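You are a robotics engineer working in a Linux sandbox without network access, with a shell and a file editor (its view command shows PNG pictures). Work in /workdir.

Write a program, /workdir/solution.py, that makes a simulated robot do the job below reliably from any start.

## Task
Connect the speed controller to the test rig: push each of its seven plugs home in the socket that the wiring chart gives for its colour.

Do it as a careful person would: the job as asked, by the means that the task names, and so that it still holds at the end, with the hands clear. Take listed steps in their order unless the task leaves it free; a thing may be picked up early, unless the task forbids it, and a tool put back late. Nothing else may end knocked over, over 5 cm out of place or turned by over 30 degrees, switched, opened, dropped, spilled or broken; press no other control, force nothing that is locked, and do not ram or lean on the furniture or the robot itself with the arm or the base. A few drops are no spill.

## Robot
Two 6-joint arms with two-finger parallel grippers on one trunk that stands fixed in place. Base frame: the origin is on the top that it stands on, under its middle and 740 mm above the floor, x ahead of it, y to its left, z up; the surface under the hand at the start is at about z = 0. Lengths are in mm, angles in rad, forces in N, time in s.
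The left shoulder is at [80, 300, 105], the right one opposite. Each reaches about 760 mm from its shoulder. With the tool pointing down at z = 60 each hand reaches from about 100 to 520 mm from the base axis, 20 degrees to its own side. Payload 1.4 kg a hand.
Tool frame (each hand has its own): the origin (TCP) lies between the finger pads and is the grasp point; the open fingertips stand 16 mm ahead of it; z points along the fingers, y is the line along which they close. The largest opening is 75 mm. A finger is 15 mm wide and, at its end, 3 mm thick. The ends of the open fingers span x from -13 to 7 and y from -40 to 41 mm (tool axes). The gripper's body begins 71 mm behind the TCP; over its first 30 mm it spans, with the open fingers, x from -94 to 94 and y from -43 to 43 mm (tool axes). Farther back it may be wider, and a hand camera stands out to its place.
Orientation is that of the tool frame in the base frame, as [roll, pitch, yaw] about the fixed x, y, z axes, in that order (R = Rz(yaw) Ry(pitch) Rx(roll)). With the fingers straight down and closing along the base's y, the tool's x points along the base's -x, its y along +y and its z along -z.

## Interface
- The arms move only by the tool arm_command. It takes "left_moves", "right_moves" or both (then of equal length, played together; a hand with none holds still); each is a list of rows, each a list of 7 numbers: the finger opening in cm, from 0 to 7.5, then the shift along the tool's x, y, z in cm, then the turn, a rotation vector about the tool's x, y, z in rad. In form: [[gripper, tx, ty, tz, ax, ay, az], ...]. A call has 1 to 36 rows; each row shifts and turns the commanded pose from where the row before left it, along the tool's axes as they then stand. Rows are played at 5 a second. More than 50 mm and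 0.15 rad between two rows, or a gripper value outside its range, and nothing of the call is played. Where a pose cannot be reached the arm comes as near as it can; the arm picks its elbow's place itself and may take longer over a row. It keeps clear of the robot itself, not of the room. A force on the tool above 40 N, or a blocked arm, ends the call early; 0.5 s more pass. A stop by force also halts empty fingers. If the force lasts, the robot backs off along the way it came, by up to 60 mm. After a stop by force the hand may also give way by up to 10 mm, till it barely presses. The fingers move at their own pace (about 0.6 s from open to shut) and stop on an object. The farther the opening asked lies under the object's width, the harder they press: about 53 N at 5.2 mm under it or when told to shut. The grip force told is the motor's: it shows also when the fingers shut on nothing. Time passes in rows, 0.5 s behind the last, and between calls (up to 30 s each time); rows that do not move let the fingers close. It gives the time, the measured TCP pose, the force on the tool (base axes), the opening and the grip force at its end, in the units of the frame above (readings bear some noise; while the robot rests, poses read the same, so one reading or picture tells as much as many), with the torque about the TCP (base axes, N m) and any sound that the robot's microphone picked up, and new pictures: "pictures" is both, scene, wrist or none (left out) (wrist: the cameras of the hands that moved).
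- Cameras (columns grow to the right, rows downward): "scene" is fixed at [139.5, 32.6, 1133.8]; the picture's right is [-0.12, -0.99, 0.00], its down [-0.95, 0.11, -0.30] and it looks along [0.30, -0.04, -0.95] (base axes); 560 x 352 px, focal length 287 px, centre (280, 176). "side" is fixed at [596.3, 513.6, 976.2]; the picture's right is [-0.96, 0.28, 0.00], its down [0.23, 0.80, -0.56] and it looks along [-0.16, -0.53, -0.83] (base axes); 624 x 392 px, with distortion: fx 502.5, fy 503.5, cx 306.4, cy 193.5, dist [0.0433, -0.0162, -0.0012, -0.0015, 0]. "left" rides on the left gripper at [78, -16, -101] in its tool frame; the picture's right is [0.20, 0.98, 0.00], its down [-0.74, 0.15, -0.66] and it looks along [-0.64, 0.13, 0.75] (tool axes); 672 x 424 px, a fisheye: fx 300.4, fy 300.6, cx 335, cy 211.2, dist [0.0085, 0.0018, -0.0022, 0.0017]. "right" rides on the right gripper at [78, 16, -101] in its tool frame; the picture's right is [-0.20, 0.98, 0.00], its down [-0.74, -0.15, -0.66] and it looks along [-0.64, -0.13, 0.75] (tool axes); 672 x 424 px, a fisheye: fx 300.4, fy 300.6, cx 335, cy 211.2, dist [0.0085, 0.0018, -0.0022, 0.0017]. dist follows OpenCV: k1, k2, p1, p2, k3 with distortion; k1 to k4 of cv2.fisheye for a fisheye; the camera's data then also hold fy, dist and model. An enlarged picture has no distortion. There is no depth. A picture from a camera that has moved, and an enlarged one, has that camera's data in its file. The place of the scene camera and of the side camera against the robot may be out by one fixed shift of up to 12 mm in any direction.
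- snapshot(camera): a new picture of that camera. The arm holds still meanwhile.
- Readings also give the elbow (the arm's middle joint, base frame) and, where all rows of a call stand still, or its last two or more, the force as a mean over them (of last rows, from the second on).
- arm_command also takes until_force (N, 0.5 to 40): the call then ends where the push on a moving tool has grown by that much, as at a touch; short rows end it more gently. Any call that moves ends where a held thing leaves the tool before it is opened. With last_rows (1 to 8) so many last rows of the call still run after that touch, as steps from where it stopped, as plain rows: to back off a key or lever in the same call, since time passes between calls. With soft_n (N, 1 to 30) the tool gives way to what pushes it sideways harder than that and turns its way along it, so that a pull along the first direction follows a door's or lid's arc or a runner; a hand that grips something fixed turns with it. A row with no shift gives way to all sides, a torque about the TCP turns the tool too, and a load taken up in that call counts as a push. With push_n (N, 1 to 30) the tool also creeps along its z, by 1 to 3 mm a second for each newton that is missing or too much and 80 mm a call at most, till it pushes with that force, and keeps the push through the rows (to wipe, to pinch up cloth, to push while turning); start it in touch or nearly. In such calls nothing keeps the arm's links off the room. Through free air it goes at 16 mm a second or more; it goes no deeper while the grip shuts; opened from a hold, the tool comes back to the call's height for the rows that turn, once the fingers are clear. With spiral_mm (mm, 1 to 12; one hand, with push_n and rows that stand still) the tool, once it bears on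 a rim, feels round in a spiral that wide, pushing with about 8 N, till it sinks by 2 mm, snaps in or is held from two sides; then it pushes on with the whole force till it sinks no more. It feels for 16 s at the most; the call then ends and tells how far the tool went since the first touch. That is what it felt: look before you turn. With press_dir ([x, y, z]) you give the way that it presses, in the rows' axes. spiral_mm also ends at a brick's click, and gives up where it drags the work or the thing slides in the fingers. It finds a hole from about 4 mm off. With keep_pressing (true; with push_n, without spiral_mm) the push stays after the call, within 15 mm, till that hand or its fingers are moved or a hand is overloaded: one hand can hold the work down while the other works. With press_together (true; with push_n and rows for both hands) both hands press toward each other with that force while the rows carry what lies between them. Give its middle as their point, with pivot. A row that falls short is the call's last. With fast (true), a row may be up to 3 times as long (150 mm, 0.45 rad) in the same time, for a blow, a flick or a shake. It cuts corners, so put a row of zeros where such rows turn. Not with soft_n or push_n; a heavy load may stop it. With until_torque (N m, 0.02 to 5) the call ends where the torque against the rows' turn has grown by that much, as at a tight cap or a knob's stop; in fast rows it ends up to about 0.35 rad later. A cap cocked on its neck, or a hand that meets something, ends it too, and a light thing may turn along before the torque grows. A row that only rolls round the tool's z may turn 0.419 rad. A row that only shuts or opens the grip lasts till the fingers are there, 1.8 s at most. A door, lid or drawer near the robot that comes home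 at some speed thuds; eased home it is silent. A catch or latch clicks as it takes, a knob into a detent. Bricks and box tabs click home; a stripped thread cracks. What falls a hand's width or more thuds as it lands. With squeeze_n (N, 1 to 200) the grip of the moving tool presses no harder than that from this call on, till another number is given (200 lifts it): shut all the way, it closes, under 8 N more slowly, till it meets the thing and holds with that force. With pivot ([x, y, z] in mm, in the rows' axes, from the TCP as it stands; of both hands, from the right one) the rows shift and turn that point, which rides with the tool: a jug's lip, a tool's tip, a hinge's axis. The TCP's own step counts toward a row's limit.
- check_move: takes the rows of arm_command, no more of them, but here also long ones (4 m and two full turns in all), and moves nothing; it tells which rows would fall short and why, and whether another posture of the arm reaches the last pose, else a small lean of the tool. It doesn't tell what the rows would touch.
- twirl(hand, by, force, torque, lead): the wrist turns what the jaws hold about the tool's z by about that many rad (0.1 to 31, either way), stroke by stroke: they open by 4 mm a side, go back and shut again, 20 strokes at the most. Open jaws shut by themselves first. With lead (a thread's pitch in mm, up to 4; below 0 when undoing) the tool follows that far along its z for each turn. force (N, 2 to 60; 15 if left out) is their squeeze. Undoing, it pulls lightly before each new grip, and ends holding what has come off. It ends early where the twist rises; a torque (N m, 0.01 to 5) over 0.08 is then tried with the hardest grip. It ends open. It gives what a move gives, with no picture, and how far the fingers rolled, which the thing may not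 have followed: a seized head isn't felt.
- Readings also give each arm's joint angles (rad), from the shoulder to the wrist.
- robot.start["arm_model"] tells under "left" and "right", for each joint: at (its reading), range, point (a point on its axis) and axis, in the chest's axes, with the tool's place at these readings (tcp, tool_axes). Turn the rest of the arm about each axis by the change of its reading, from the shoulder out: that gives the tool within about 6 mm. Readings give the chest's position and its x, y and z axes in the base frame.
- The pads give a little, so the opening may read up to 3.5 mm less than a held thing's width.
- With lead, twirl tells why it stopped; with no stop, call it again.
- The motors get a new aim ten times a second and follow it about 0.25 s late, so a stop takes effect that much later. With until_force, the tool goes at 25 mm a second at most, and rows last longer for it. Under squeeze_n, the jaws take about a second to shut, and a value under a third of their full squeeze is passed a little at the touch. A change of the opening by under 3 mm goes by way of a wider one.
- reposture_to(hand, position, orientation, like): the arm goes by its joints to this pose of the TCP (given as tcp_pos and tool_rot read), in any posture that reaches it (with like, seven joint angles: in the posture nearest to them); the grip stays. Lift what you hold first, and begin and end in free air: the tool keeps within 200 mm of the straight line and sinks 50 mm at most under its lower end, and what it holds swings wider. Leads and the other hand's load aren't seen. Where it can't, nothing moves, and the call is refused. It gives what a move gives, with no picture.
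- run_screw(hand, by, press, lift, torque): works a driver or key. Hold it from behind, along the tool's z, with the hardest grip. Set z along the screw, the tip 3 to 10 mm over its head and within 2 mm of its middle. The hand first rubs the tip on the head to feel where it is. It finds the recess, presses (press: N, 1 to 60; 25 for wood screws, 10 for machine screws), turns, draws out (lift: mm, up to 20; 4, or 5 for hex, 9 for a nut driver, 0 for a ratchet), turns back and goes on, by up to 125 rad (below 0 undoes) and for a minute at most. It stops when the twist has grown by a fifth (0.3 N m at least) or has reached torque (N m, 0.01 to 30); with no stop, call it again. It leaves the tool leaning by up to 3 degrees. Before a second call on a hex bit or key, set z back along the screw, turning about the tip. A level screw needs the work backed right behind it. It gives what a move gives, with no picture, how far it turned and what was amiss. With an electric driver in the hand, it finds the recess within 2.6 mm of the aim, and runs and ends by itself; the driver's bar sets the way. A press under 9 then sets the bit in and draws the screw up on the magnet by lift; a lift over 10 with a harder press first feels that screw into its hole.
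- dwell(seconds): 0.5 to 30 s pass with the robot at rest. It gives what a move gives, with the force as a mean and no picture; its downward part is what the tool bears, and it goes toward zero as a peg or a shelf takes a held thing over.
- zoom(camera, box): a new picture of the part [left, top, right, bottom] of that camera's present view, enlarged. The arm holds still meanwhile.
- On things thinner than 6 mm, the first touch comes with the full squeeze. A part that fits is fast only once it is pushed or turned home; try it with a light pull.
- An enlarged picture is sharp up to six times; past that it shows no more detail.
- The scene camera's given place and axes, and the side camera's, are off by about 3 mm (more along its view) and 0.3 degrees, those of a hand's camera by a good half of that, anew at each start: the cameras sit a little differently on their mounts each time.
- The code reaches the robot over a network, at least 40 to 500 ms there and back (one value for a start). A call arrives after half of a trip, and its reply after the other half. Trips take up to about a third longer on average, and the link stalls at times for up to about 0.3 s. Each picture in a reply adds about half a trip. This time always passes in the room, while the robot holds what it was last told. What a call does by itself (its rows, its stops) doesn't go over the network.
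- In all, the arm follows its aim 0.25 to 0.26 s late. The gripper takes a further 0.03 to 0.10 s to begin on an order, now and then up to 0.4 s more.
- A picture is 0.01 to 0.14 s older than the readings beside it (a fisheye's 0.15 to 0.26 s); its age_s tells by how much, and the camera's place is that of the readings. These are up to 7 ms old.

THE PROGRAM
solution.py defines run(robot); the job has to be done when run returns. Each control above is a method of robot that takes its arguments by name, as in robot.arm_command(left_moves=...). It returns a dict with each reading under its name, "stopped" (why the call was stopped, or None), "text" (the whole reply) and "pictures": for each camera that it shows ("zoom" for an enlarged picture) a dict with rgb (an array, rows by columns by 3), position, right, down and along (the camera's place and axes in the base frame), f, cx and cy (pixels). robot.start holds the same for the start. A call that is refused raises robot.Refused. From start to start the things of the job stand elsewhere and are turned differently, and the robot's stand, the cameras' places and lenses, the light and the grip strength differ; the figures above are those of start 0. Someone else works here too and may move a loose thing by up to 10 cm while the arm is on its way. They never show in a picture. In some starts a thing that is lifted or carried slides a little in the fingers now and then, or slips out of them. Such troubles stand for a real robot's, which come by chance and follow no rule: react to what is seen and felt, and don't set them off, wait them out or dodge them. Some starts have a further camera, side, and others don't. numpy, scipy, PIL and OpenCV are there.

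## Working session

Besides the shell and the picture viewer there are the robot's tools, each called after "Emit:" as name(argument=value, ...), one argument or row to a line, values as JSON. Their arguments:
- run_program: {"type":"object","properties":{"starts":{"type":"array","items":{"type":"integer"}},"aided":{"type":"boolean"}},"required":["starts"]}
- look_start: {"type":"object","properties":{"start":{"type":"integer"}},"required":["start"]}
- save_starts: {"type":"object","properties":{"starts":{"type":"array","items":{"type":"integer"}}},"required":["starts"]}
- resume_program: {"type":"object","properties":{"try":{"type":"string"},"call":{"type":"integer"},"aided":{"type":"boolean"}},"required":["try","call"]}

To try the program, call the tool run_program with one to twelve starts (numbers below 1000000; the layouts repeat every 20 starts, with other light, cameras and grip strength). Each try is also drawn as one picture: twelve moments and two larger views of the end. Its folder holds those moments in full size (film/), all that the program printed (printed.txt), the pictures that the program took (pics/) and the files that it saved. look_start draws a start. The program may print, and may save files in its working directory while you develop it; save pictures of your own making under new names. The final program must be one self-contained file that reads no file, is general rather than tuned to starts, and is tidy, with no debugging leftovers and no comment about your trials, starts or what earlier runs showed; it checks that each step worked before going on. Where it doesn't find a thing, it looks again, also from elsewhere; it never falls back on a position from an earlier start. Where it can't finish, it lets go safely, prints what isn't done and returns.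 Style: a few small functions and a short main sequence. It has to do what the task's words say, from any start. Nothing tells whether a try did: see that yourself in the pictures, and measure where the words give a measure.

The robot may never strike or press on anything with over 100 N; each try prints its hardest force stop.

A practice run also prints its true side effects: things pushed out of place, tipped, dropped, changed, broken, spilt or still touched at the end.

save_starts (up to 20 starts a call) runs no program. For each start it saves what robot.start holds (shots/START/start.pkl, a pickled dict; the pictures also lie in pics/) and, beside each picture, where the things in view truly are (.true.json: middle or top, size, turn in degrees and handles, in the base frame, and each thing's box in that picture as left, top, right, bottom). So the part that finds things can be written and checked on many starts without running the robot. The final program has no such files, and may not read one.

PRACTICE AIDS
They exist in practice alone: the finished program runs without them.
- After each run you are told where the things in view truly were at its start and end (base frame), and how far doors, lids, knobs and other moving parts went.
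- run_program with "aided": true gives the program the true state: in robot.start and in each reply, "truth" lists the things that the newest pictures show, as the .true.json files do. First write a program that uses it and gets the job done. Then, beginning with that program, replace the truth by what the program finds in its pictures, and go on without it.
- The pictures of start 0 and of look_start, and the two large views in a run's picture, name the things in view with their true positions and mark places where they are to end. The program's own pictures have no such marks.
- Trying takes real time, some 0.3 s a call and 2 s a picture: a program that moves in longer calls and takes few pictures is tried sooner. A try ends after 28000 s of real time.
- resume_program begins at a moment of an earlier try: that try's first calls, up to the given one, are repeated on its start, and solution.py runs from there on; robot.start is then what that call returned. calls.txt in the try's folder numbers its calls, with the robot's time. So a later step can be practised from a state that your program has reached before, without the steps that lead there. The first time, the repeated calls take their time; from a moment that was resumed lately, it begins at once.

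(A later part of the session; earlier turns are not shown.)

```bash
cd /workdir && cat src/a_head.py src/d_arm.py
```

```text
"""Plug the speed controller's seven leads into the test rig, as the wiring chart says.

The hand cameras find the rig, read the chart and the labels, and find the plugs.  Each plug is
taken from behind, measured in the fingers, eased into its socket, pushed till it snaps and tried
with a light pull.  At the end every socket is looked at once more.

Lengths are mm, forces N, poses 4x4 matrices.
Bench frame: origin on the bench under the middle socket, x into the rig, y left, z up.
Plug frame: origin in the middle of the body, x toward the nose, y across its wide side.
"""
import contextlib
import functools
import itertools
import re

import cv2
import numpy as np
from scipy.spatial.transform import Rotation

# The rig: a row of framed sockets in its front face, and a label on top over each.
SOCKET_Y = 75.0 * np.arange(-3, 4)
SOCKET_Z = 38.0
FRAME_HALF, HOLE_HALF = (13.6, 11.15), (7.6, 4.6)
RIG_TOP, RIG_FOOT, RIG_HALF, RIG_DEPTH = 70.0, 1.3, 270.0, 45.0
LABEL_HALF, LABEL_X = 34.15, (4.9, 31.9)
CHART_GUESS = (250, 0, 330)  # on the wall behind the rig
CONTROLLER, CONTROLLER_HALF = (-230.0, 0.0, 17.0), (40.0, 55.0, 17.0)  # bolted down; the leads start here
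SIDE_WALL = -500.0

# A plug: body and nose as rounded boxes (middle, half sizes, edge radius).
BODY = (np.zeros(3), np.array([13.0, 10.5, 8.0]), 1.5)
NOSE = (np.array([18.0, 0.0, 0.0]), np.array([7.0, 7.25, 4.4]), 1.5)
RELIEF = (np.array([-17.0, 0.0, 0.0]), np.array([4.0, 3.5, 3.5]), 0.0)
RESTS = ((0.0, 8.0, 1.0), (0.26, 10.8, 0.85))  # dip, height, likelihood: flat, or its tail propped by the lead
BODY_FRONT, NOSE_TIP, SLEEVE_RADIUS = 13.0, 25.0, 4.5
HUES = {"red": 1.0, "orange": 20.0, "yellow": 46.0, "green": 133.0, "blue": 223.0, "purple": 269.0}
SATURATIONS = {"red": 0.76, "orange": 0.8, "yellow": 0.84, "green": 0.56, "blue": 0.68, "purple": 0.56}
COLOURS = (*HUES, "white")

# The hand, in the tool frame.  A finger's y counts outward from its pad.
FINGER = np.array([[7, 0, 16], [7, 2, 16], [-5, 0, 16], [-5, 2, 16], [7, 7, -17], [-27, 0, -7],
                   [-27, 6, -7], [7, 15, -35], [7, 23, -52], [7, 23, -68], [7, 0, -68],
                   [-49, 0, -30], [-49, 13, -30], [-90, 0, -50], [-90, 23, -52]], float)
FINGER_END = np.array([[x, y, 0] for x in (0, -12) for y in (-1, 1)]  # from the tip's corner
                      + [[x, y, -9] for x in (0, -20) for y in (-1, 2.2)], float)
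PALM = np.array(list(itertools.product((-94, 12), (-43, 43), (-101, -61))), float)
JOINT_STIFFNESS = np.array([80.0, 80.0, 80.0, 10.0, 10.0, 10.0])  # N m / rad
LEAN_LIMIT = -0.7  # rad; an upper arm that leans back farther swings its elbow into the side wall
ARM_REACH = 535.0  # farther from its shoulder, the arm is too stretched to push straight
ARM_ROOM = 210.0  # nearer to it, the hand's camera comes close to the arm's base
JOINT_SLACK = np.array([3.0, 4.0, 3.0, 4.0, 4.0, 4.0]) * 1e-3  # rad that friction holds back

# Handling.
TAIL = 19.0  # the sleeve and the stiff first stretch of the lead
HOVER, CARRY_Z, TRAVEL_Z = 45.0, 62.0, 125.0
GAP_HELD = (18.5, 22.0)
HOME_GAP = 1.6  # a plug that stands out farther is not home
LEAD_ROOM = 40.0
MOST_STEPS = 30
SNAG_FORCE, PULL_FORCE, PUSH_FORCES = 10.0, 4.0, (15.0, 18.0, 21.0)


class Setback(Exception):
    """A step did not work out."""


# ---------------------------------------------------------------- poses

def pose(shift=(0, 0, 0), turn=(0, 0, 0)):
    out = np.eye(4)
    out[:3, :3] = Rotation.from_rotvec(np.array(turn, float)).as_matrix()
    out[:3, 3] = shift
    return out


def twist(matrix):
    """The shift and the rotation vector of a pose, as six numbers."""
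    return np.r_[matrix[:3, 3], Rotation.from_matrix(matrix[:3, :3]).as_rotvec()]


def inv(matrix):
    return np.linalg.inv(matrix)


def adjoint(matrix):
    """Turns a small motion given in a frame into the same motion given in that frame's parent."""
    turn = matrix[:3, :3]
    return np.block([[turn, np.cross(matrix[:3, 3], turn.T).T], [np.zeros((3, 3)), turn]])


def apply(matrix, points):
    return np.asarray(points, float) @ matrix[:3, :3].T + matrix[:3, 3]


def unit(vectors):
    return vectors / (np.linalg.norm(vectors, axis=-1, keepdims=True) + 1e-12)


def level(position, yaw=0.0):
    """A level frame at a position, turned by yaw degrees."""
    return pose(position, (0, 0, np.radians(yaw)))


def hand_pose(position, yaw, tilt, roll=0.0):
    """The tool pointing down, then tilted forward by tilt degrees toward the heading yaw."""
    return (level(position, yaw) @ pose(turn=(np.radians(roll), 0, 0))
            @ pose(turn=(0, np.pi - np.radians(tilt), 0)))


def heading(matrix):
    return np.degrees(np.arctan2(matrix[1, 0], matrix[0, 0]))


UP = np.array([0.0, 0.0, 1.0])
GRIP = hand_pose((-11, 0, 11.5), 0, 30)  # the tool in the plug frame


# ---------------------------------------------------------------- an arm and its camera

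def camera_pose(picture):
    axes = np.transpose([picture["right"], picture["down"], picture["along"]])
    return pose(picture["position"], Rotation.from_matrix(axes).as_rotvec())


class Arm:
    """One arm, steered in the bench frame.

    Its readings are off by some degrees, so each sight of the rig feeds a Kalman filter that
    holds the joint offsets, the bench's place and a rest error that fades as the arm moves on.
    """

    SPREAD = np.r_[[0.02] * 3, [0.06] * 3, 60, 60, 2, 0.003, 0.003, 0.05, [0.7] * 3, [0.004] * 3]

    def __init__(self, robot, side):
        self.robot, self.side, self.sign = robot, side, 1 if side == "left" else -1
        model, chest = robot.start["arm_model"][side], np.array(robot.start["chest position"])
        self.turning = np.ptp(model["range"], axis=1) > 0
        self.zero, self.limits, points, axes = (np.array(model[key], float)[self.turning]
                                                for key in ("at", "range", "point", "axis"))
        self.axes = list(zip(points + chest, unit(axes)))
        self.tip = pose(model["tcp"] + chest, Rotation.from_matrix(model["tool_axes"]).inv().as_rotvec())
        self.read(robot.start)
        self.command, self.opening = self.joints, 75.0
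        self.latched = self.popped = False  # what the plugs' catches were heard to do
        self.lens = robot.start["pictures"][side]
        self.mount = inv(self.forward(self.joints)[0]) @ camera_pose(self.lens)
        self.bench, self.errors, self.doubt = np.eye(4), np.zeros(18), np.diag(self.SPREAD ** 2)

    def forward(self, joints):
        """The tool's pose in the base frame at these joint angles, and the Jacobian."""
        chain, lines = np.eye(4), []
        for (point, axis), angle in zip(self.axes, joints - self.zero):
            lines.append((apply(chain, point), chain[:3, :3] @ axis))
            link = pose(point, axis * angle)
            link[:3, 3] -= link[:3, :3] @ point
            chain = chain @ link
        chain, (points, axes) = chain @ self.tip, np.transpose(lines, (1, 0, 2))
        return chain, np.c_[np.cross(axes, chain[:3, 3] - points), axes].T

    def inverse(self, goal, joints, offsets=0.0, margin=0.04):
        """The joint angles nearest to a base-frame pose, and by how far they miss it."""
        weights, best, stride = np.array([1, 1, 1, 200, 200, 200.0]), (joints, np.inf), 0.3
        for _ in range(40):
            tool, jacobian = self.forward(joints + offsets)
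            error = weights * np.r_[goal[:3, 3] - tool[:3, 3], twist(goal @ inv(tool))[3:]]
            miss, slope = np.linalg.norm(error), weights[:, None] * jacobian
            best, stride = ((joints, miss), stride) if miss < best[1] else (best, stride / 2)
            if miss < 0.01 or stride < 1e-3:
                break
            step = np.linalg.solve(slope.T @ slope + (1 + 5 * miss) * np.eye(6), slope.T @ error)
            step *= min(1.0, stride / np.abs(step).max())
            joints = np.clip(joints + step, self.limits[:, 0] + margin, self.limits[:, 1] - margin)
        return best

    def tool(self, errors=None):
        """Where the tool truly is, in the bench frame."""
        errors = self.errors if errors is None else errors
        return (inv(self.bench @ pose(errors[6:9], errors[9:12]))
                @ self.forward(self.joints + errors[:6])[0] @ pose(errors[12:15], errors[15:]))

    def bench_now(self):
        """The bench frame in the base frame, with all that has been learnt."""
        return self.bench @ pose(self.errors[6:9], self.errors[9:12])

    def solve(self, goal, near):
        """The joint readings that truly put the tool at a bench-frame pose, and the miss."""
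        rest = pose(self.errors[12:15], self.errors[15:])
        return self.inverse(self.bench_now() @ goal @ inv(rest), near, self.errors[:6])

    def stretch(self, points):
        """How far out from the shoulder these points of the bench frame lie."""
        return np.linalg.norm((apply(self.bench_now(), points) - self.axes[0][0])[..., :2], axis=-1)

    def reaches(self, goal, margin=0.1):
        """Whether the arm gets to this pose with so many rad left at every joint."""
        joints, miss = self.solve(goal, self.zero * (1, 1, 1, 0.5, 1, 1))
        return (miss < 1 and self.stretch(goal[:3, 3]) < ARM_REACH and joints[1] > LEAN_LIMIT
                and np.abs(self.limits - joints[:, None]).min() > margin)

    def learn(self, bench_seen, information):
        """Take in where the camera sees the bench."""
        def misfit(errors):
            return twist(inv(bench_seen) @ inv(self.tool(errors) @ self.mount))

        errors, prior = self.errors, inv(self.doubt)
        for _ in range(3):
            now = misfit(errors)
            slope = np.transpose([(misfit(errors + 1e-4 * e) - now) / 1e-4 for e in np.eye(18)])
            self.doubt = inv(prior + slope.T @ information @ slope)
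            errors = errors - self.doubt @ (slope.T @ information @ now + prior @ (errors - self.errors))
        self.errors = errors

    def read(self, reply):
        tool = pose(reply[f"{self.side}_tcp_pos"],
                    Rotation.from_euler("xyz", reply[f"{self.side}_tool_rot"]).as_rotvec())
        self.joints = self.inverse(tool, np.array(reply[f"{self.side}_joint angles"])[self.turning], margin=-1)[0]
        self.gap, self.force = reply[f"{self.side}_finger_gap"], np.array(reply[f"{self.side}_ft_force"])

    def play(self, targets, **options):
        """Command these joint angles, in one row each if that is allowed; return what stopped the arm."""
        before, stopped, path = self.joints, None, []
        for start, end in zip((self.command, *targets), targets):
            change = twist(inv(self.forward(start)[0]) @ self.forward(end)[0])
            steps = int(max(np.linalg.norm(change[:3]) / 40, np.linalg.norm(change[3:]) / 0.13)) + 1
            path += list(np.linspace(start, end, steps + 1)[1:])
        while len(path) and not stopped:
            poses = [self.forward(joints)[0] for joints in (self.command, *path[:36])]
            rows = [[self.opening / 10, *map(float, twist(inv(a) @ b) / [10, 10, 10, 1, 1, 1])]
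                    for a, b in zip(poses, poses[1:])]
            reply = self.robot.arm_command(**{f"{self.side}_moves": rows}, **options)
            self.read(reply)
            stopped = reply["stopped"]
            for sound in re.findall("snap|pop", " ".join(re.findall("heard:.*", reply["text"]))):
                self.latched, self.popped = sound == "snap", self.popped or sound == "pop"
            self.command, path = self.joints if stopped else path[:36][-1], path[36:]
        kept = np.r_[np.ones(12), np.full(6, np.exp(-np.abs(self.joints - before).max() / 0.4))]
        self.errors = kept * self.errors
        self.doubt = np.outer(kept, kept) * self.doubt + np.diag((1 - kept ** 2) * self.SPREAD ** 2)
        return stopped

    def go(self, *goals, speed=30.0, **options):
        """Move through free air on straight lines, by speed mm a row, allowing for friction."""
        path, start = [self.joints], self.tool()
        for goal in goals:
            change = twist(inv(start) @ goal)
            steps = int(max(np.linalg.norm(change[:3]) / speed, np.linalg.norm(change[3:]) / 0.11)) + 1
            for share in np.arange(1, steps + 1) / steps:
                path.append(self.solve(start @ pose(share * change[:3], share * change[3:]), path[-1])[0])
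            start = goal
        ahead = path[-1] - path[max(0, len(path) - 3)]
        lead = np.where(np.abs(ahead) > 6e-4, 0.5 * JOINT_SLACK * np.sign(ahead), self.command - self.joints)
        stopped = self.play([joints + lead for joints in path[1:] + path[-1:]], **options)
        self.command = self.joints + np.clip(self.command - self.joints, -1.3 * JOINT_SLACK, 1.3 * JOINT_SLACK)
        if stopped:
            raise Setback(f"the {self.side} arm was stopped: {stopped}")

    def settle(self, goal, tolerance, point=(0, 0, 0), tries=4):
        """Correct the pose until a point that rides with the tool is where the goal puts it."""
        for _ in range(tries):
            if (np.linalg.norm(apply(self.tool(), point) - apply(goal, point)) < tolerance
                    and np.linalg.norm(twist(inv(goal) @ self.tool())[3:]) < 0.02):
                return
            self.go(goal)

    def press(self, goal, point, *forces):
        """Bear along the bench's x with each force in turn, at a point that rides with the tool.

        The joints are soft, so each is commanded beyond the goal by as much as its load bends it.
        """
        joints = self.solve(goal, self.joints)[0]
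        tool, jacobian = self.forward(joints + self.errors[:6])
        way, lever = tool[:3, :3] @ goal[0, :3], tool[:3, :3] @ point
        bend = jacobian.T @ np.r_[way, np.cross(lever, way)] / 1000 / JOINT_STIFFNESS
        path = [self.command]
        for force in forces:
            change = joints + force * bend - path[-1]
            steps = int(np.abs(change).max() / 0.07) + 1
            path += list(path[-1] + np.outer(np.arange(1, steps + 1) / steps, change))
        self.play(path[1:])

    def set_fingers(self, opening):
        self.opening = opening
        self.play([self.command] * 2)

    def holds_plug(self):
        return self.opening == 0 and GAP_HELD[0] < self.gap < GAP_HELD[1]

    def look(self, points):
        """An enlarged picture that covers these points of the bench frame."""
        rays = unit(apply(inv(self.tool() @ self.mount), points))
        at = self.lens["f"] * np.minimum(np.arccos(rays[:, 2:]), 0.85) * unit(rays[:, :2])
        at = np.clip(at + (self.lens["cx"], self.lens["cy"]), 12, np.subtract(self.lens["rgb"].shape[1::-1], 12))
        box = [int(edge) for edge in (*(at.min(0) - 10), *(at.max(0) + 10))]
        picture = self.robot.zoom(camera=self.side, box=box)["pictures"]["zoom"]
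        return View(picture, self.tool() @ self.mount, self.mount, self.gap)

    def sight_rig(self, view, taken, slacks=(12, 0), hidden=None):
        """Correct the arm's and the view's pose by the rig in it; tell whether it was found."""
        for slack in slacks:
            seen, share, information = fit_rig(view, inv(view.camera), taken, slack, hidden)
            change = inv(self.tool()) @ inv(seen) @ inv(self.mount)
            note('    rig [%d] %.2f' % (view.n, share), tw(change))  # dev
            if share > (0.7 if np.linalg.norm(change[:3, 3]) < 10 else 0.9):
                self.learn(seen, information)
                view.camera = self.tool() @ self.mount
                return True
        return False

    def find_camera(self):
        """Where the camera sits on the hand, told by where it sees the open fingertips."""
        tips = np.array([(7, sign * (self.gap / 2 + 1), 16) for sign in (1, -1)])
        view = self.look(apply(self.tool(), np.vstack([tips + (0, 12, 10), tips - (0, 12, 10)])))
        dark = -np.log(view.rgb.max(axis=2) + 20)
        halo = FINGER_END + 2 * np.sign(FINGER_END - (-3, 0, -1)) * (1, 1, 0) + (0, 0, 2) * (FINGER_END[:, 2:] == 0)
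        across = []
        for tip, flip in zip(tips, ((1, 1, 1), (1, -1, 1))):
            patches = [(halo * flip, -1.0), (FINGER_END * flip, 1.0)]
            found = match(view, dark, [inv(self.mount) @ pose(tip)], lambda _: patches, 7, 6)[1]
            ray = self.mount[:3, :3] @ unit(found[:3, 3])
            across.append(np.eye(3) - np.outer(ray, ray))
            view.tips = getattr(view, 'tips', []) + [(found, FINGER_END*flip, 0)]  # dev
        return np.linalg.solve(sum(across), sum(a @ tip for a, tip in zip(across, tips)))
```

```bash
cd /workdir && cat src/e_plan.py
```

```text
# ---------------------------------------------------------------- what is known, and planning

class Job:
    """The arms, the wiring, where the loose plugs were last seen and which are home."""

    def __init__(self, robot):
        self.arms, self.active = [Arm(robot, "left"), Arm(robot, "right")], None
        self.troubles = (Setback, robot.Refused)
        self.wiring, self.lying, self.first_y = {}, {}, {}
        self.home, self.laid_aside = set(), set()
        self.setbacks = dict.fromkeys(COLOURS, 0)

    def seat(self, colour, depth=0.0):
        """The plug's pose when it is home, or when it lacks -depth of that."""
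        return pose((depth - BODY_FRONT, SOCKET_Y[self.wiring[colour]], SOCKET_Z))

    def taken(self):
        return [self.wiring[colour] for colour in self.home]

    def missing(self):
        return [colour for colour in COLOURS if colour not in self.home and colour not in self.lying]

    def inserters(self, colour):
        """The arms that reach this plug's socket with ease, the nearer one first."""
        seat = self.seat(colour)
        near = sorted(self.arms, key=lambda arm: -arm.sign * seat[1, 3])
        return [arm for arm in near if arm.reaches(seat @ GRIP, 0.35)] or near[:1]


def raised(matrix, height):
    """The pose lifted straight up to at least this height."""
    return pose((0, 0, max(0.0, height - matrix[2, 3]))) @ matrix


def obstacles(job, colour, seated, tail=TAIL):
    """Boxes round the rig, what stands behind it, the controller, the wall and the other plugs."""
    return ([(pose((125, 0, 0)), (125, RIG_HALF, RIG_TOP)), (pose((125 + RIG_DEPTH, 0, 0)), (125, RIG_HALF, 170)),
             (pose(CONTROLLER), CONTROLLER_HALF), (pose((0, SIDE_WALL - 200, 0)), (999, 220, 999))]
            + [(job.seat(other), (BODY_FRONT + tail, 11, 8)) for other in COLOURS if other in seated]
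            + [(at @ pose((2, 0, 0)), (23, 11, 8)) for other, at in job.lying.items() if other != colour])


def hand_clearance(tool, opening, boxes):
    shares = np.linspace(0, 0.5, 5)[:, None, None, None]
    points = apply(tool, np.vstack([(part[:, None] * shares + part * (1 - shares)).reshape(-1, 3)
                                    for part in hand_parts(opening)]))
    return min(np.linalg.norm(np.maximum(np.abs(apply(inv(at), points)) - half, 0), axis=1).min()
               for at, half in boxes)


def clear_grip(arm, plug, boxes, margin=3.0, retry=0):
    """The tool's pose and opening for taking a plug from behind, leaning aside if need be, or None."""
    upright = level(plug[:3, 3], heading(plug))
    leans = np.radians([*np.roll((0, 10, -10), -retry), 20, -20])
    for lean, opening in itertools.product(leans, (36, 29)):
        tool = upright @ pose((0, 0, opening / 2 * np.sin(abs(lean))), (lean, -0.6 * plug[2, 0], 0)) @ GRIP
        if (hand_clearance(tool, opening, boxes) > margin and arm.reaches(tool)
                and arm.reaches(pose((0, 0, HOVER)) @ tool, 0.05)):
            return tool, opening
    return None


def plan_grip(job, arm, colour, plug):
    """A grip that keeps clear of everything, else one that may brush the leads of seated plugs."""
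    return (clear_grip(arm, plug, obstacles(job, colour, job.home), retry=job.setbacks[colour] // 2)
            or clear_grip(arm, plug, obstacles(job, colour, job.home, tail=0), margin=1.5))


def lead_course(job, colour):
    """Points on the bench near which this plug's lead will lie once the plug is home."""
    socket, bend = job.seat(colour)[1, 3], apply(job.lying[colour], (-70, 0, 0))[1]
    back = np.arange(30.0, 170.0, 5)
    return np.c_[-back, np.interp(back, (40, 170), (socket, np.clip(bend, socket - 50, socket + 50)))]


def in_the_way(job, colour, room=LEAD_ROOM):
    """The loose plugs that this one's lead would cover or come close to."""
    course = lead_course(job, colour)
    return [other for other, at in job.lying.items() if other != colour
            and np.linalg.norm(course - apply(at, (-5, 0, 0))[:2], axis=1).min() < room]


def waits_for(job, colour, other):
    """Where two leads must cross, the inner one goes first; the other way round they would twist."""
    crossing = (job.first_y[colour] - job.first_y[other]) * (job.wiring[colour] - job.wiring[other]) < 0
    return crossing and abs(job.first_y[other]) < abs(job.first_y[colour])


def next_colour(job):
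    """The plug that waits for the fewest others and covers the fewest that could go before it."""
    def trouble(colour):
        covered = [other for other in in_the_way(job, colour, 65) if not waits_for(job, other, colour)]
        return (job.setbacks[colour] // 3, sum(waits_for(job, colour, other) for other in job.lying),
                len(covered), abs(job.first_y[colour]))
    return min(job.lying, key=trouble)


def arm_for(job, colour):
    """An arm that can take the plug, if possible one that also reaches its socket."""
    plug, able = job.lying[colour], job.inserters(colour)
    near = sorted(job.arms, key=lambda arm: -arm.sign * plug[1, 3])
    for arm in sorted(near, key=lambda arm: arm not in able):
        if plan_grip(job, arm, colour, plug):
            return arm
    return near[0]


def relay_place(job, colour, taker):
    """Where a plug is best left for the other hand."""
    return level((-120, job.seat(colour)[1, 3] - 90 * taker.sign, 8), 15 * taker.sign)


def cell(points):
    """Where points of the bench frame lie in a bench map."""
    return (np.asarray(points)[..., :2] - (-300, -450)) / 2


def bench_maps(view, colour, plug):
    """Maps of the bench without this plug, its lead and their shadows: what is not bare, and the other leads."""
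    above = functools.partial(view.flatten, plane=inv(view.camera) @ pose((-150, 0, 3)),
                              width=300, height=900, scale=0.5)
    coloured = {name: above(colour_fields(view, name)[0]) for name in {*HUES, colour}}
    light = np.log(above(cv2.GaussianBlur(view.rgb, (0, 0), 1) * (1 - view.hand[..., None])) + 25)
    used = (cv2.morphologyEx(light, cv2.MORPH_GRADIENT, np.ones((3, 3))).max(2) > 0.15).astype(np.uint8)
    used[cv2.dilate(coloured.pop(colour), np.ones((11, 11))) > 0.4] = 0
    paint(used, cell(apply(plug, box_corners((0, 0, 0), (36, 32, 0)))), 0)
    used[(light.max(2) < np.log(26)) | (sum(coloured.values()) > 0.5)] = 1
    return used, coloured


def free_spot(job, view, colour, wish, arms, makes_way_for=None):
    """A bare place near the wished pose where all these arms can take the plug.

    It is within the lead's length and, if that can be had, on this side of the other leads,
    with its own lead not across the one that is to be lifted next.
    """
    plug = job.lying[colour]
    used, leads = bench_maps(view, colour, plug)
    for point in lead_course(job, makes_way_for) if makes_way_for else ():
        cv2.circle(used, tuple(map(int, cell(point))), int(LEAD_ROOM - 22) // 2, 1, -1)
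    room = 2 * cv2.distanceTransform(1 - used, cv2.DIST_L2, 5)
    spots = np.mgrid[-175:-49:5, -350:351:5, 8:9].reshape(3, -1).T
    spine = spots[:, None] + np.outer((-18, -5, 8, 18), wish[:3, 0])
    way = np.linspace(plug[:3, 3], spots, 50, axis=1)
    tail = np.linspace(spots, spots - 100 * wish[:3, 0], 50, axis=1)
    span = np.linalg.norm(spots - CONTROLLER, axis=1)
    length = max(np.linalg.norm(at[:3, 3] - CONTROLLER) for at in (plug, job.seat(colour)))
    cost = (np.linalg.norm(spots - wish[:3, 3], axis=1) + 0.3 * span + 5 * np.maximum(span - length, 0)
            + 120 * (view.sample(sum(leads.values()), cell(way)).max(1) > 0.4)
            + 200 * (view.sample(leads.get(makes_way_for, 0 * room), cell(tail)).max(1) > 0.4)
            + 8 * sum(np.maximum(ARM_ROOM - arm.stretch(spots), 0) for arm in arms)
            - 12 * np.minimum(view.sample(room, cell(spine)).min(1), 24))
    view.room = room  # dev
    boxes = obstacles(job, colour, {*job.home, makes_way_for})
    for spot in spots[np.argsort(cost)[:600:2]]:
        place = level(spot, heading(wish))
        if all(clear_grip(arm, place, boxes) for arm in arms):
            note('    spot', spot, 'wish', wish[:2, 3], 'room', view.sample(room, cell(spot + np.outer((-18, -5, 8, 18), wish[:3, 0]))[None]))  # dev
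            return place
    raise Setback("there is no free place to lay it")
```

```bash
cd /workdir && head -c 1500 runs/023_start100/calls.txt; echo; awk '{print substr($0,1,150)}' runs/023_start100/calls.txt | sed -n '1,400p' | cut -c1-110 | awk 'NR>45' | head -20; ls runs/023_start100/pics | grep png | tr '\n' ' '
```

```text
1 1.9 s arm_command
2 4.5 s arm_command
3 4.6 s zoom
4 6.2 s arm_command
5 6.2 s zoom
6 7.8 s arm_command
7 7.8 s zoom
8 10.7 s arm_command
9 12.5 s arm_command
10 15.1 s arm_command
11 15.2 s zoom
12 16.8 s arm_command
13 16.9 s zoom
14 18.4 s arm_command
15 18.5 s zoom
16 21.3 s arm_command
17 23.8 s arm_command
18 23.8 s zoom
19 31.9 s arm_command
20 34.3 s arm_command
21 34.4 s zoom
22 42.0 s arm_command
23 42.1 s zoom
24 42.5 s zoom
25 42.9 s zoom
26 45.4 s arm_command
27 45.5 s zoom
28 50.1 s arm_command
29 51.7 s arm_command
30 51.8 s zoom
31 55.0 s arm_command
32 57.5 s arm_command
33 57.6 s zoom
34 66.3 s arm_command
35 68.7 s arm_command
36 68.8 s zoom
37 76.4 s arm_command
38 76.5 s zoom
39 78.7 s arm_command
40 79.7 s arm_command
41 80.9 s arm_command
42 87.3 s arm_command
43 88.5 s arm_command
44 89.7 s arm_command
45 91.3 s arm_command
46 95.6 s arm_command
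47 95.7 s zoom
48 98.7 s arm_command
49 98.8 s zoom
50 105.5 s arm_command
51 105.6 s zoom
52 107.8 s arm_command
53 108.8 s arm_command
54 110.0 s arm_command
55 119.0 s arm_command
56 119.1 s zoom
57 119.4 s zoom
58 120.7 s arm_command
59 121.7 s arm_command
60 121.8 s zoom
61 122.0 s zoom
62 123.3 s arm_command
63 124.2 s arm_command
64 125.2 s arm_command
65 126.2 s arm_command
66 127.4 s arm_command
67 128.6 s arm_command
68 129.8 s arm_command
69 132.4 s arm_command
70 133.6 s arm_command
71 134.8 s arm_command
72 137.0 s arm_command
73 138.2 s arm_command
74 139.8 s arm_command
75 142.6 s arm_command
7
46 95.6 s arm_command
47 95.7 s zoom
48 98.7 s arm_command
49 98.8 s zoom
50 105.5 s arm_command
51 105.6 s zoom
52 107.8 s arm_command
53 108.8 s arm_command
54 110.0 s arm_command
55 119.0 s arm_command
56 119.1 s zoom
57 119.4 s zoom
58 120.7 s arm_command
59 121.7 s arm_command
60 121.8 s zoom
61 122.0 s zoom
62 123.3 s arm_command
63 124.2 s arm_command
64 125.2 s arm_command
65 126.2 s arm_command
000_left.png 000_right.png 000_scene.png 000_side.png 003_zoom.png 006_zoom.png 008_zoom.png 013_zoom.png 015_zoom.png 018_zoom.png 022_zoom.png 026_zoom.png 029_zoom.png 030_zoom.png 031_zoom.png 033_zoom.png 037_zoom.png 041_zoom.png 045_zoom.png 048_zoom.png 059_zoom.png 061_zoom.png 064_zoom.png 070_zoom.png 071_zoom.png 074_zoom.png 075_zoom.png 094_zoom.png 097_zoom.png 106_zoom.png 109_zoom.png 112_zoom.png 121_zoom.png 122_zoom.png 125_zoom.png 126_zoom.png 143_zoom.png 146_zoom.png 156_zoom.png 157_zoom.png 159_zoom.png 160_zoom.png 180_zoom.png 182_zoom.png 187_zoom.png 188_zoom.png 191_zoom.png 192_zoom.png 210_zoom.png 212_zoom.png 217_zoom.png 218_zoom.png 221_zoom.png 222_zoom.png 239_zoom.png 242_zoom.png 248_zoom.png 249_zoom.png 251_zoom.png 252_zoom.png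 266_zoom.png 268_zoom.png 270_zoom.png 272_zoom.png 277_zoom.png 279_zoom.png 283_zoom.png 285_zoom.png 289_zoom.png 293_zoom.png 295_zoom.png 305_zoom.png 308_zoom.png 310_zoom.png 316_zoom.png 317_zoom.png 320_zoom.png 321_zoom.png 338_zoom.png 342_zoom.png 344_zoom.png 348_zoom.png 350_zoom.png 355_zoom.png 357_zoom.png 361_zoom.png 363_zoom.png 367_zoom.png 369_zoom.png 373_zoom.png 376_zoom.png 380_zoom.png 382_zoom.png 386_zoom.png 388_zoom.png 392_zoom.png 394_zoom.png 399_zoom.png 401_zoom.png 405_zoom.png 407_zoom.png 411_zoom.png 413_zoom.png 417_zoom.png 419_zoom.png 424_zoom.png 426_zoom.png 430_zoom.png 432_zoom.png 436_zoom.png 438_zoom.png 442_zoom.png 
```

```bash
cd /workdir && cat mont.py; awk '{printf "%s:%s:%s ", $1,$2,substr($4,1,1)}' runs/023_start100/calls.txt | fold -w 200; echo; cat runs/023_start100/pics/248_zoom.json
```

```text
import sys,cv2,numpy as np
def mont(files,out,cols=2,w=None,label=True):
    ims=[cv2.imread(f) if isinstance(f,str) else f for f in files]
    if w: ims=[cv2.resize(i,(w,int(i.shape[0]*w/i.shape[1])),interpolation=cv2.INTER_AREA if w<i.shape[1] else cv2.INTER_CUBIC) for i in ims]
    H=max(i.shape[0] for i in ims);W=max(i.shape[1] for i in ims)
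    rows=(len(ims)+cols-1)//cols
    M=np.zeros((rows*H,cols*W,3),np.uint8)
    for k,i in enumerate(ims):
        M[k//cols*H:k//cols*H+i.shape[0],k%cols*W:k%cols*W+i.shape[1]]=i
        if label and isinstance(files[k],str): cv2.putText(M,files[k].split('/')[-1][:-4],(k%cols*W+4,k//cols*H+14),0,0.5,(0,255,255),1)
    cv2.imwrite(out,M)
if __name__=='__main__':
    mont(sys.argv[4:],sys.argv[1],int(sys.argv[2]),int(sys.argv[3]) or None)
1:1.9:a 2:4.5:a 3:4.6:z 4:6.2:a 5:6.2:z 6:7.8:a 7:7.8:z 8:10.7:a 9:12.5:a 10:15.1:a 11:15.2:z 12:16.8:a 13:16.9:z 14:18.4:a 15:18.5:z 16:21.3:a 17:23.8:a 18:23.8:z 19:31.9:a 20:34.3:a 21:34.4:z 22:42.
0:a 23:42.1:z 24:42.5:z 25:42.9:z 26:45.4:a 27:45.5:z 28:50.1:a 29:51.7:a 30:51.8:z 31:55.0:a 32:57.5:a 33:57.6:z 34:66.3:a 35:68.7:a 36:68.8:z 37:76.4:a 38:76.5:z 39:78.7:a 40:79.7:a 41:80.9:a 42:87.
3:a 43:88.5:a 44:89.7:a 45:91.3:a 46:95.6:a 47:95.7:z 48:98.7:a 49:98.8:z 50:105.5:a 51:105.6:z 52:107.8:a 53:108.8:a 54:110.0:a 55:119.0:a 56:119.1:z 57:119.4:z 58:120.7:a 59:121.7:a 60:121.8:z 61:12
2.0:z 62:123.3:a 63:124.2:a 64:125.2:a 65:126.2:a 66:127.4:a 67:128.6:a 68:129.8:a 69:132.4:a 70:133.6:a 71:134.8:a 72:137.0:a 73:138.2:a 74:139.8:a 75:142.6:a 76:144.7:a 77:144.7:z 78:153.4:a 79:153.
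5:z 80:156.7:a 81:157.9:a 82:164.1:a 83:165.3:a 84:166.5:a 85:168.1:a 86:169.9:a 87:170.0:z 88:177.8:a 89:177.8:z 90:187.7:a 91:187.8:z 92:190.4:a 93:191.4:a 94:192.4:a 95:193.6:a 96:202.7:a 97:203.7:
a 98:204.7:a 99:204.7:z 100:205.0:z 101:206.2:a 102:207.2:a 103:207.2:z 104:207.5:z 105:208.7:a 106:209.7:a 107:210.7:a 108:211.7:a 109:212.9:a 110:214.1:a 111:215.2:a 112:217.9:a 113:219.1:a 114:220.
3:a 115:222.6:a 116:223.8:a 117:225.4:a 118:228.1:a 119:228.1:z 120:237.9:a 121:237.9:z 122:240.4:a 123:241.4:a 124:242.4:a 125:243.4:a 126:244.6:a 127:252.4:a 128:253.4:a 129:254.4:a 130:254.4:z 131:
254.8:z 132:256.0:a 133:256.0:z 134:256.3:z 135:257.4:a 136:258.4:a 137:259.4:a 138:260.4:a 139:261.4:a 140:262.6:a 141:263.8:a 142:264.9:a 143:266.3:a 144:268.7:a 145:269.9:a 146:271.1:a 147:273.3:a 
148:274.5:a 149:276.1:a 150:279.6:a 151:282.0:a 152:282.1:z 153:287.7:a 154:287.7:z 155:289.7:a 156:290.9:a 157:298.2:a 158:298.3:z 159:298.5:z 160:299.7:a 161:300.7:a 162:300.8:z 163:301.0:z 164:302.
1:a 165:303.1:a 166:304.1:a 167:305.0:a 168:306.0:a 169:307.2:a 170:308.5:a 171:309.7:a 172:312.1:a 173:313.3:a 174:314.5:a 175:316.7:a 176:317.9:a 177:319.5:a 178:322.8:a 179:324.9:a 180:325.0:z 181:
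330.9:a 182:331.0:z 183:333.9:a 184:335.1:a 185:344.5:a 186:344.6:z 187:344.8:z 188:346.1:a 189:347.1:a 190:347.2:z 191:347.4:z 192:348.7:a 193:349.7:a 194:350.7:a 195:351.9:a 196:353.1:a 197:354.3:a 
198:355.5:a 199:358.1:a 200:359.3:a 201:360.6:a 202:362.8:a 203:363.8:a 204:365.4:a 205:368.6:a 206:370.0:a 207:370.1:z 208:373.0:a 209:373.1:z 210:375.1:a 211:376.1:a 212:377.1:a 213:378.3:a 214:383.
8:a 215:383.9:z 216:384.1:z 217:385.4:a 218:385.5:z 219:385.8:z 220:387.0:a 221:387.9:a 222:389.1:a 223:392.2:a 224:395.8:a 225:399.8:a 226:401.0:a 227:402.2:a 228:404.6:a 229:405.7:a 230:407.3:a 231:
408.8:a 232:408.8:z 233:410.6:a 234:410.7:z 235:413.3:a 236:413.4:z 237:415.7:a 238:415.8:z 239:419.1:a 240:420.7:a 241:421.9:a 242:422.0:z 243:425.5:a 244:425.6:z 245:428.7:a 246:430.4:a 247:431.6:a 
248:431.6:z 249:434.9:a 250:435.0:z 251:437.7:a 252:439.3:a 253:440.5:a 254:440.6:z 255:444.9:a 256:447.7:a 257:447.8:z 258:453.7:a 259:453.8:z 260:456.9:a 261:458.1:a 262:475.0:a 263:475.8:a 264:477.
2:a 265:478.6:a 266:480.2:a 267:482.2:a 268:482.2:z 269:487.7:a 270:490.1:a 271:490.1:z 272:495.3:a 273:495.4:z 274:498.1:a 275:499.1:a 276:500.3:a 277:507.9:a 278:507.9:z 279:508.2:z 280:509.4:a 281:
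510.3:a 282:510.4:z 283:510.7:z 284:511.9:a 285:512.9:a 286:513.9:a 287:514.9:a 288:516.1:a 289:517.3:a 290:518.5:a 291:519.9:a 292:522.3:a 293:523.5:a 294:524.6:a 295:526.8:a 296:528.0:a 297:529.6:a 
298:532.5:a 299:532.7:z 300:534.6:a 301:536.3:a 302:537.5:a 303:537.6:z 304:540.8:a 305:540.9:z 306:544.2:a 307:545.9:a 308:547.1:a 309:547.1:z 310:550.2:a 311:550.2:z 312:553.4:a 313:555.0:a 314:556.
2:a 315:556.3:z 316:559.0:a 317:559.1:z 318:562.6:a 319:564.3:a 320:565.5:a 321:565.5:z 322:568.3:a 323:568.4:z 324:571.6:a 325:573.2:a 326:574.4:a 327:574.5:z 328:577.7:a 329:577.8:z 330:580.8:a 331:
582.4:a 332:583.6:a 333:583.7:z 334:587.1:a 335:587.1:z 336:590.2:a 337:591.9:a 338:593.1:a 339:593.1:z 340:596.5:a 341:596.6:z 342:600.1:a 343:601.7:a 344:602.9:a 345:603.0:z 346:606.0:a 347:606.1:z 
348:609.5:a 349:611.1:a 350:612.3:a 351:612.3:z 352:614.9:a 353:615.0:z 354:617.9:a 355:619.5:a 356:620.7:a 357:620.8:z 358:623.8:a 359:623.9:z 360:626.6:a 361:628.2:a 362:629.4:a 363:629.5:z 364:632.
2:a 365:632.2:z 366:634.8:a 367:636.4:a 368:638.1:a 369:638.1:z 370:641.3:a 371:641.4:z 372:643.0:a 373:644.6:a 374:645.8:a 375:645.9:z 376:648.5:a 377:648.6:z 378:651.4:a 379:653.0:a 380:654.2:a 381:
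654.2:z 382:657.0:a 383:657.1:z 384:660.0:a 385:661.6:a 386:662.8:a 387:662.9:z 388:665.6:a 389:665.6:z 390:668.8:a 391:670.4:a 392:671.6:a 393:671.7:z 394:674.6:a 395:674.7:z 396:677.5:a 397:679.1:a 
398:680.3:a 399:680.4:z 400:683.5:a 
{"position": [312.9, 239.2, 98.0], "right": [-0.1152, 0.9929, -0.0313], "down": [0.3975, 0.075, 0.9145], "along": [0.9103, 0.0929, -0.4033], "f": 1340.6, "cx": 331.1, "cy": 517.9, "age_s": 0.227}
```

View /workdir/runs/023_start100/film.png

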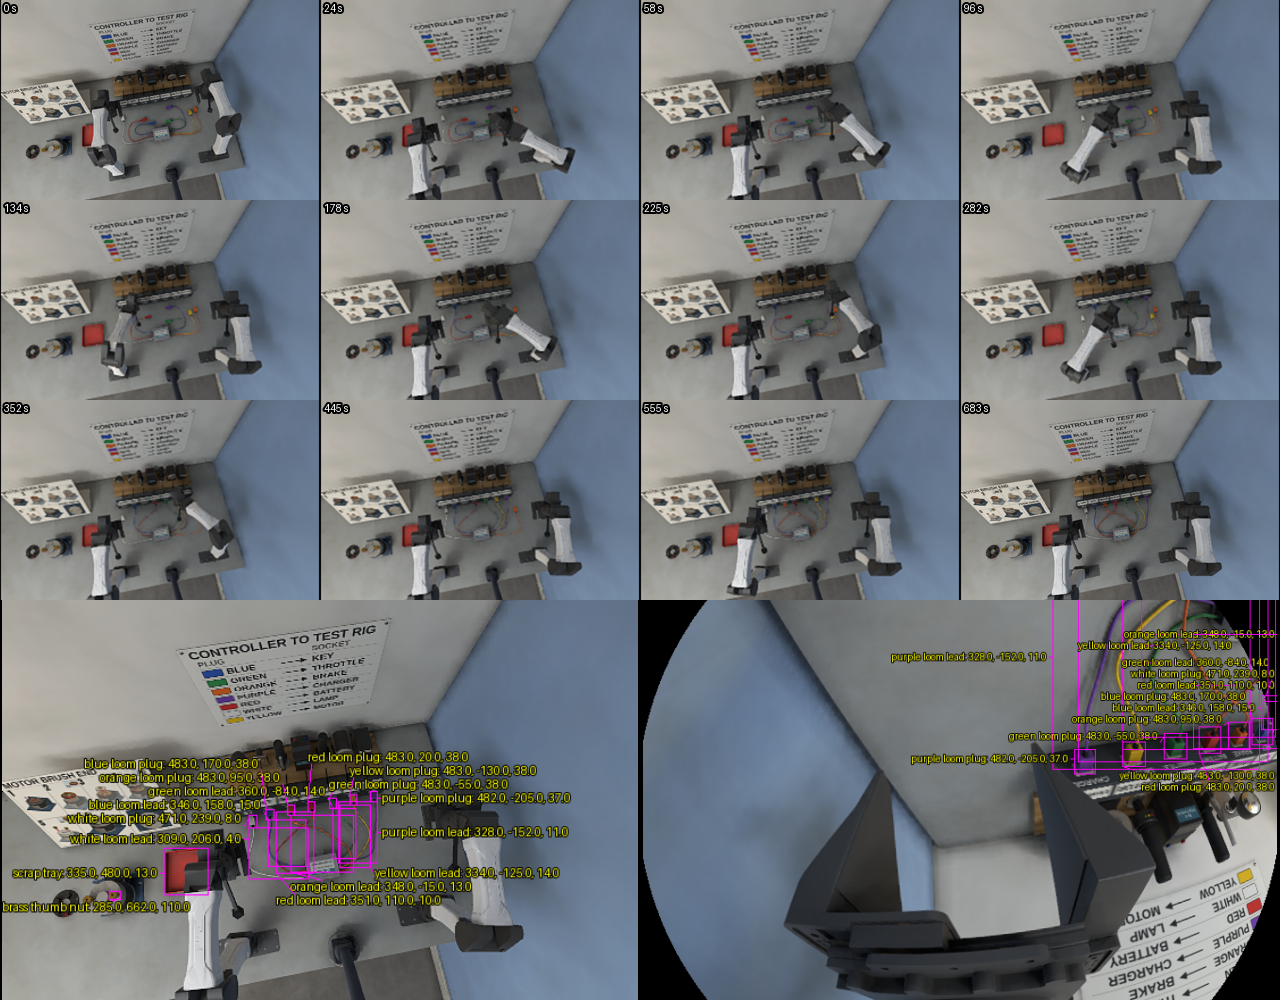

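```bash
cd /workdir && P=runs/023_start100/pics && python3 mont.py v/a.png 3 520 $P/239_zoom.png $P/242_zoom.png $P/248_zoom.png $P/249_zoom.png $P/251_zoom.png $P/252_zoom.png $P/266_zoom.png $P/268_zoom.png $P/270_zoom.png
```

```text
(no output)
```

View /workdir/v/a.png

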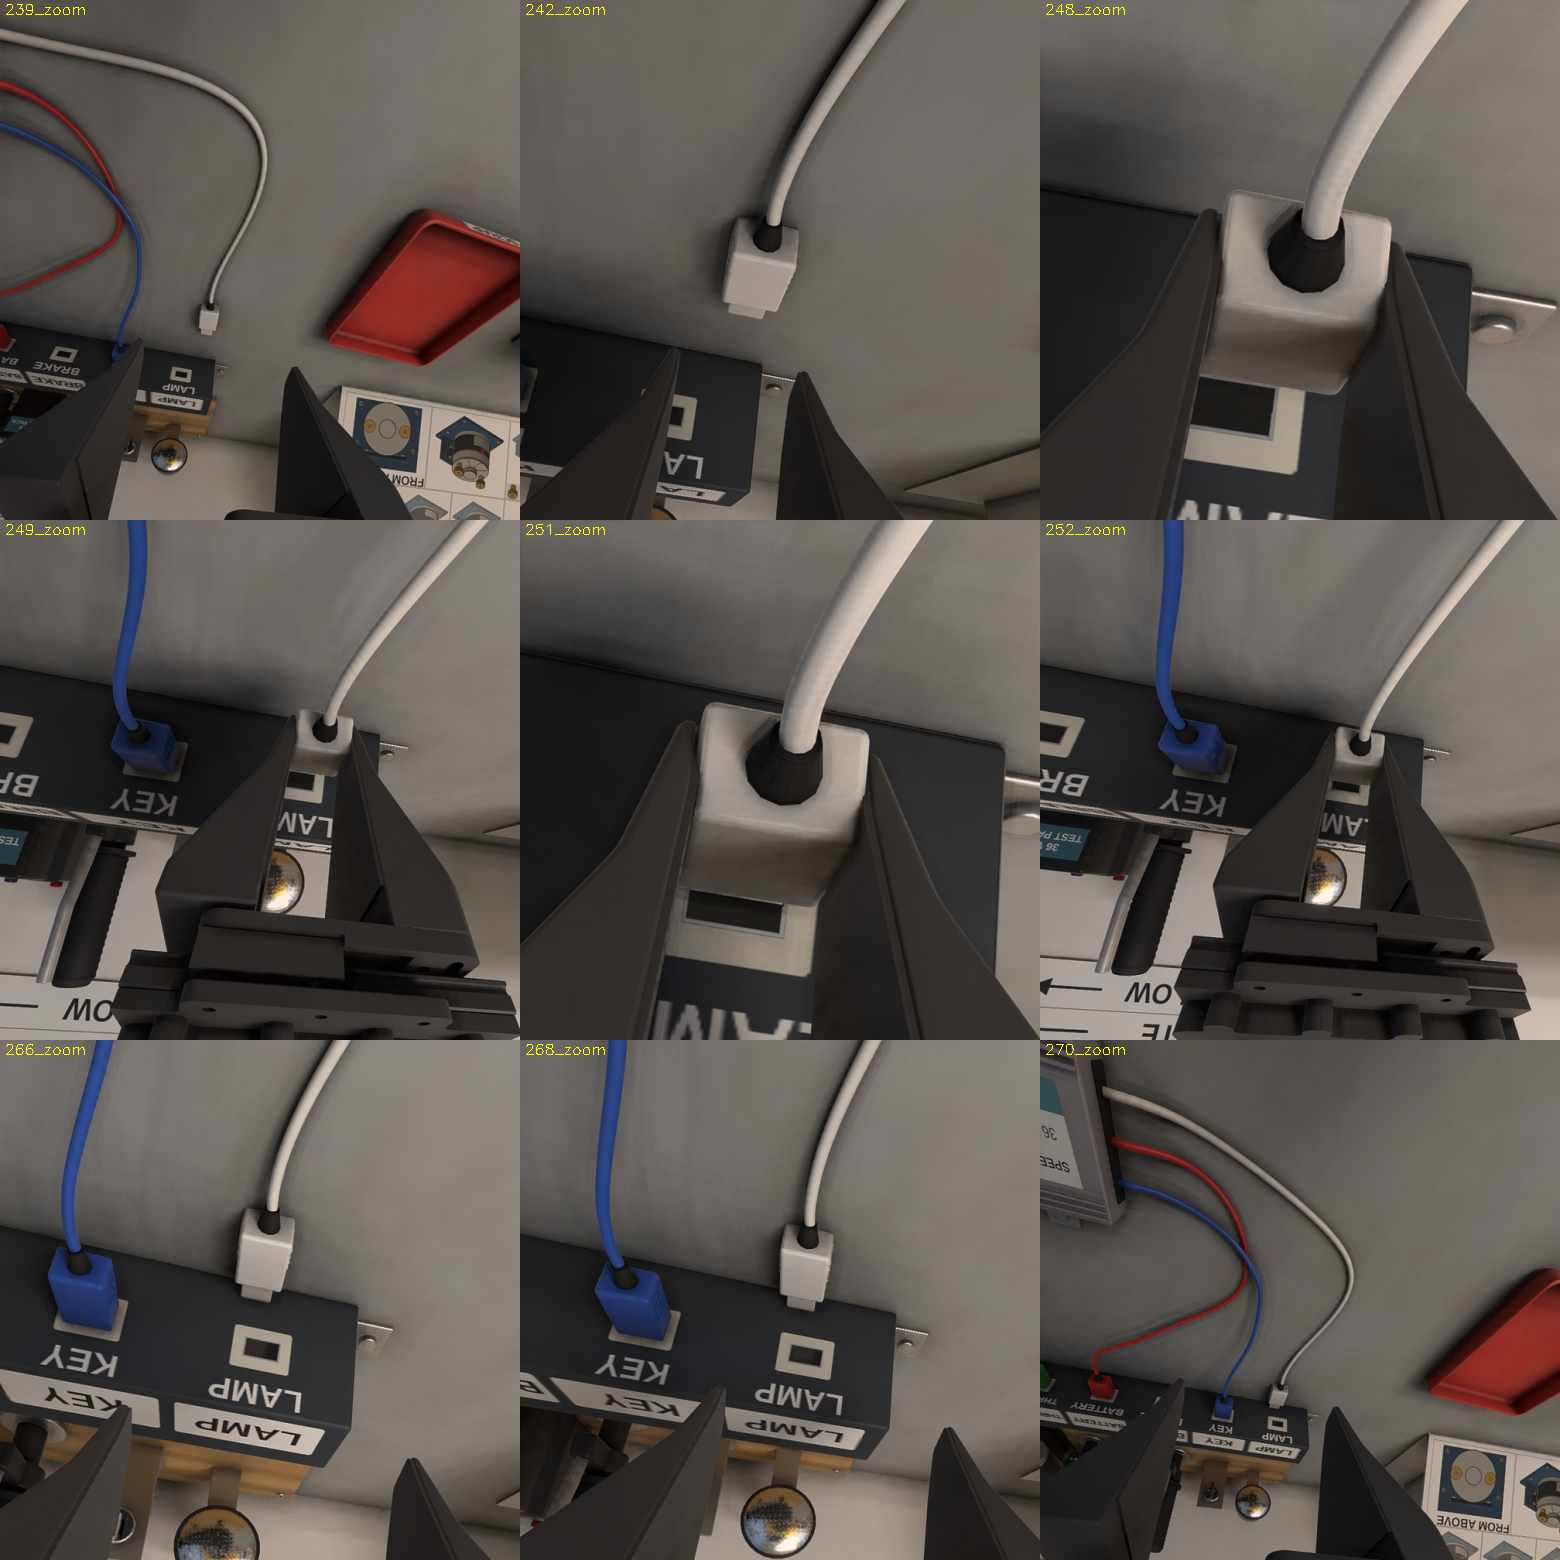

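```bash
cd /workdir && cp solution.py solution_final_023.py && cp -r src src_023 && cat > probe.py <<'EOF'
import numpy as np
def run(robot):
    print(robot.start["text"][:900])
    r = robot.snapshot(camera="left")
    r = robot.zoom(camera="left", box=[215, 20, 455, 260])
    for t in r.get("truth", []):
        if "white" in str(t) and "plug" in str(t):
            print(t)
EOF
cp probe.py solution.py; cat build.sh; cat src/z_dev.py | head -80
```

```text
#!/bin/sh
# build.sh dev|drop|final
cd /workdir
case "$1" in
final) cat src/[a-y]_*.py | grep -v '# dev$' > solution.py;;
stick) cat src/[a-y]_*.py src/z_dev.py src/zz_stick.txt > solution.py;;
drop) cat src/[a-y]_*.py src/z_dev.py src/zz_drop.txt > solution.py;;
*) cat src/[a-y]_*.py src/z_dev.py > solution.py;;
esac
python -m pyflakes solution.py 2>/dev/null || python -m py_compile solution.py


# ======== development only
import pickle, time, traceback
np.set_printoptions(precision=1, suppress=True, linewidth=200)
cv2.setNumThreads(1)
def tw(T): t=twist(T);t[3:]=np.degrees(t[3:]);return t
LOG=[];NOTES=[]
def note(*a): NOTES.append(' '.join(map(str,a)))
class Spy:
    def __init__(s,robot): s.r=robot;s.start=robot.start;s.Refused=robot.Refused;s.n=0;s.t=0;s.truth=None
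    def __getattr__(s,name):
        def f(**k):
            o=getattr(s.r,name)(**k);s.n+=1;s.t=o.get('time_s',s.t);s.truth=o.get('truth') or s.truth
            if name=='arm_command':
                extra=[l for l in o['text'].split('\n') if l and 'joints allow' not in l and 'stops so far' not in l and not l.startswith('stopped') and not l.startswith(('left_','right_','time_s','chest'))]
                if extra or o['stopped']: note('  *[%d] %.0fs'%(s.n,s.t),o['stopped'] or '',' | '.join(extra)[:300])
            return o
        return f
_look=Arm.look
def look(s,points):
    v=_look(s,points);v.n=s.robot.n+1
    LOG.append(dict(n=v.n,t=s.robot.t,side=s.side,camera=v.camera.copy(),mount=s.mount.copy(),gap=s.gap,f=v.f,centre=v.centre,fn=[f.name for f in traceback.extract_stack()[-4:-1]],joints=s.joints.copy(),view=v))
    if len(LOG)>6: flush(LOG[-7])
    return v
def flush(l):
    if 'view' in l: v=l.pop('view');l['after']=v.camera;l['notes']={k:getattr(v,k) for k in ('tips','plugs','room') if hasattr(v,k)}
Arm.look=look
_play=Arm.play;WALL=[999.]
def play(s,targets,**k):
    if s.side=='right':
        for j in targets:
            chain=np.eye(4)
            for (p,a),ang in list(zip(s.axes,j-s.zero))[:2]:
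                l=pose(p,a*ang);l[:3,3]-=l[:3,:3]@p;chain=chain@l
            ELBOW.append(apply(chain,s.axes[2][0])[1])
        WALL[0]=s.bench[1,3]-500
    return _play(s,targets,**k)
ELBOW=[];Arm.play=play
_run=run
def run(robot):
    t=time.process_time();spy=Spy(robot)
    try: _run(spy)
    except Exception: print(traceback.format_exc()[-900:])
    for l in LOG: flush(l)
    pickle.dump(LOG,open('log.pkl','wb'));open('notes.txt','w').write('\n'.join(NOTES)+'\n')
    print('elbow room %.0f'%(min(ELBOW)-WALL[0]-57), ''.join(n.split()[1][0]+('' if n.split()[1]==n.split()[3] else '(%s)'%n.split()[3][0]) for n in NOTES if n.startswith('==')), 'cpu %.0f s, robot %.0f s, calls %d, pictures %d'%(time.process_time()-t,spy.t,spy.n,len(LOG)))
```

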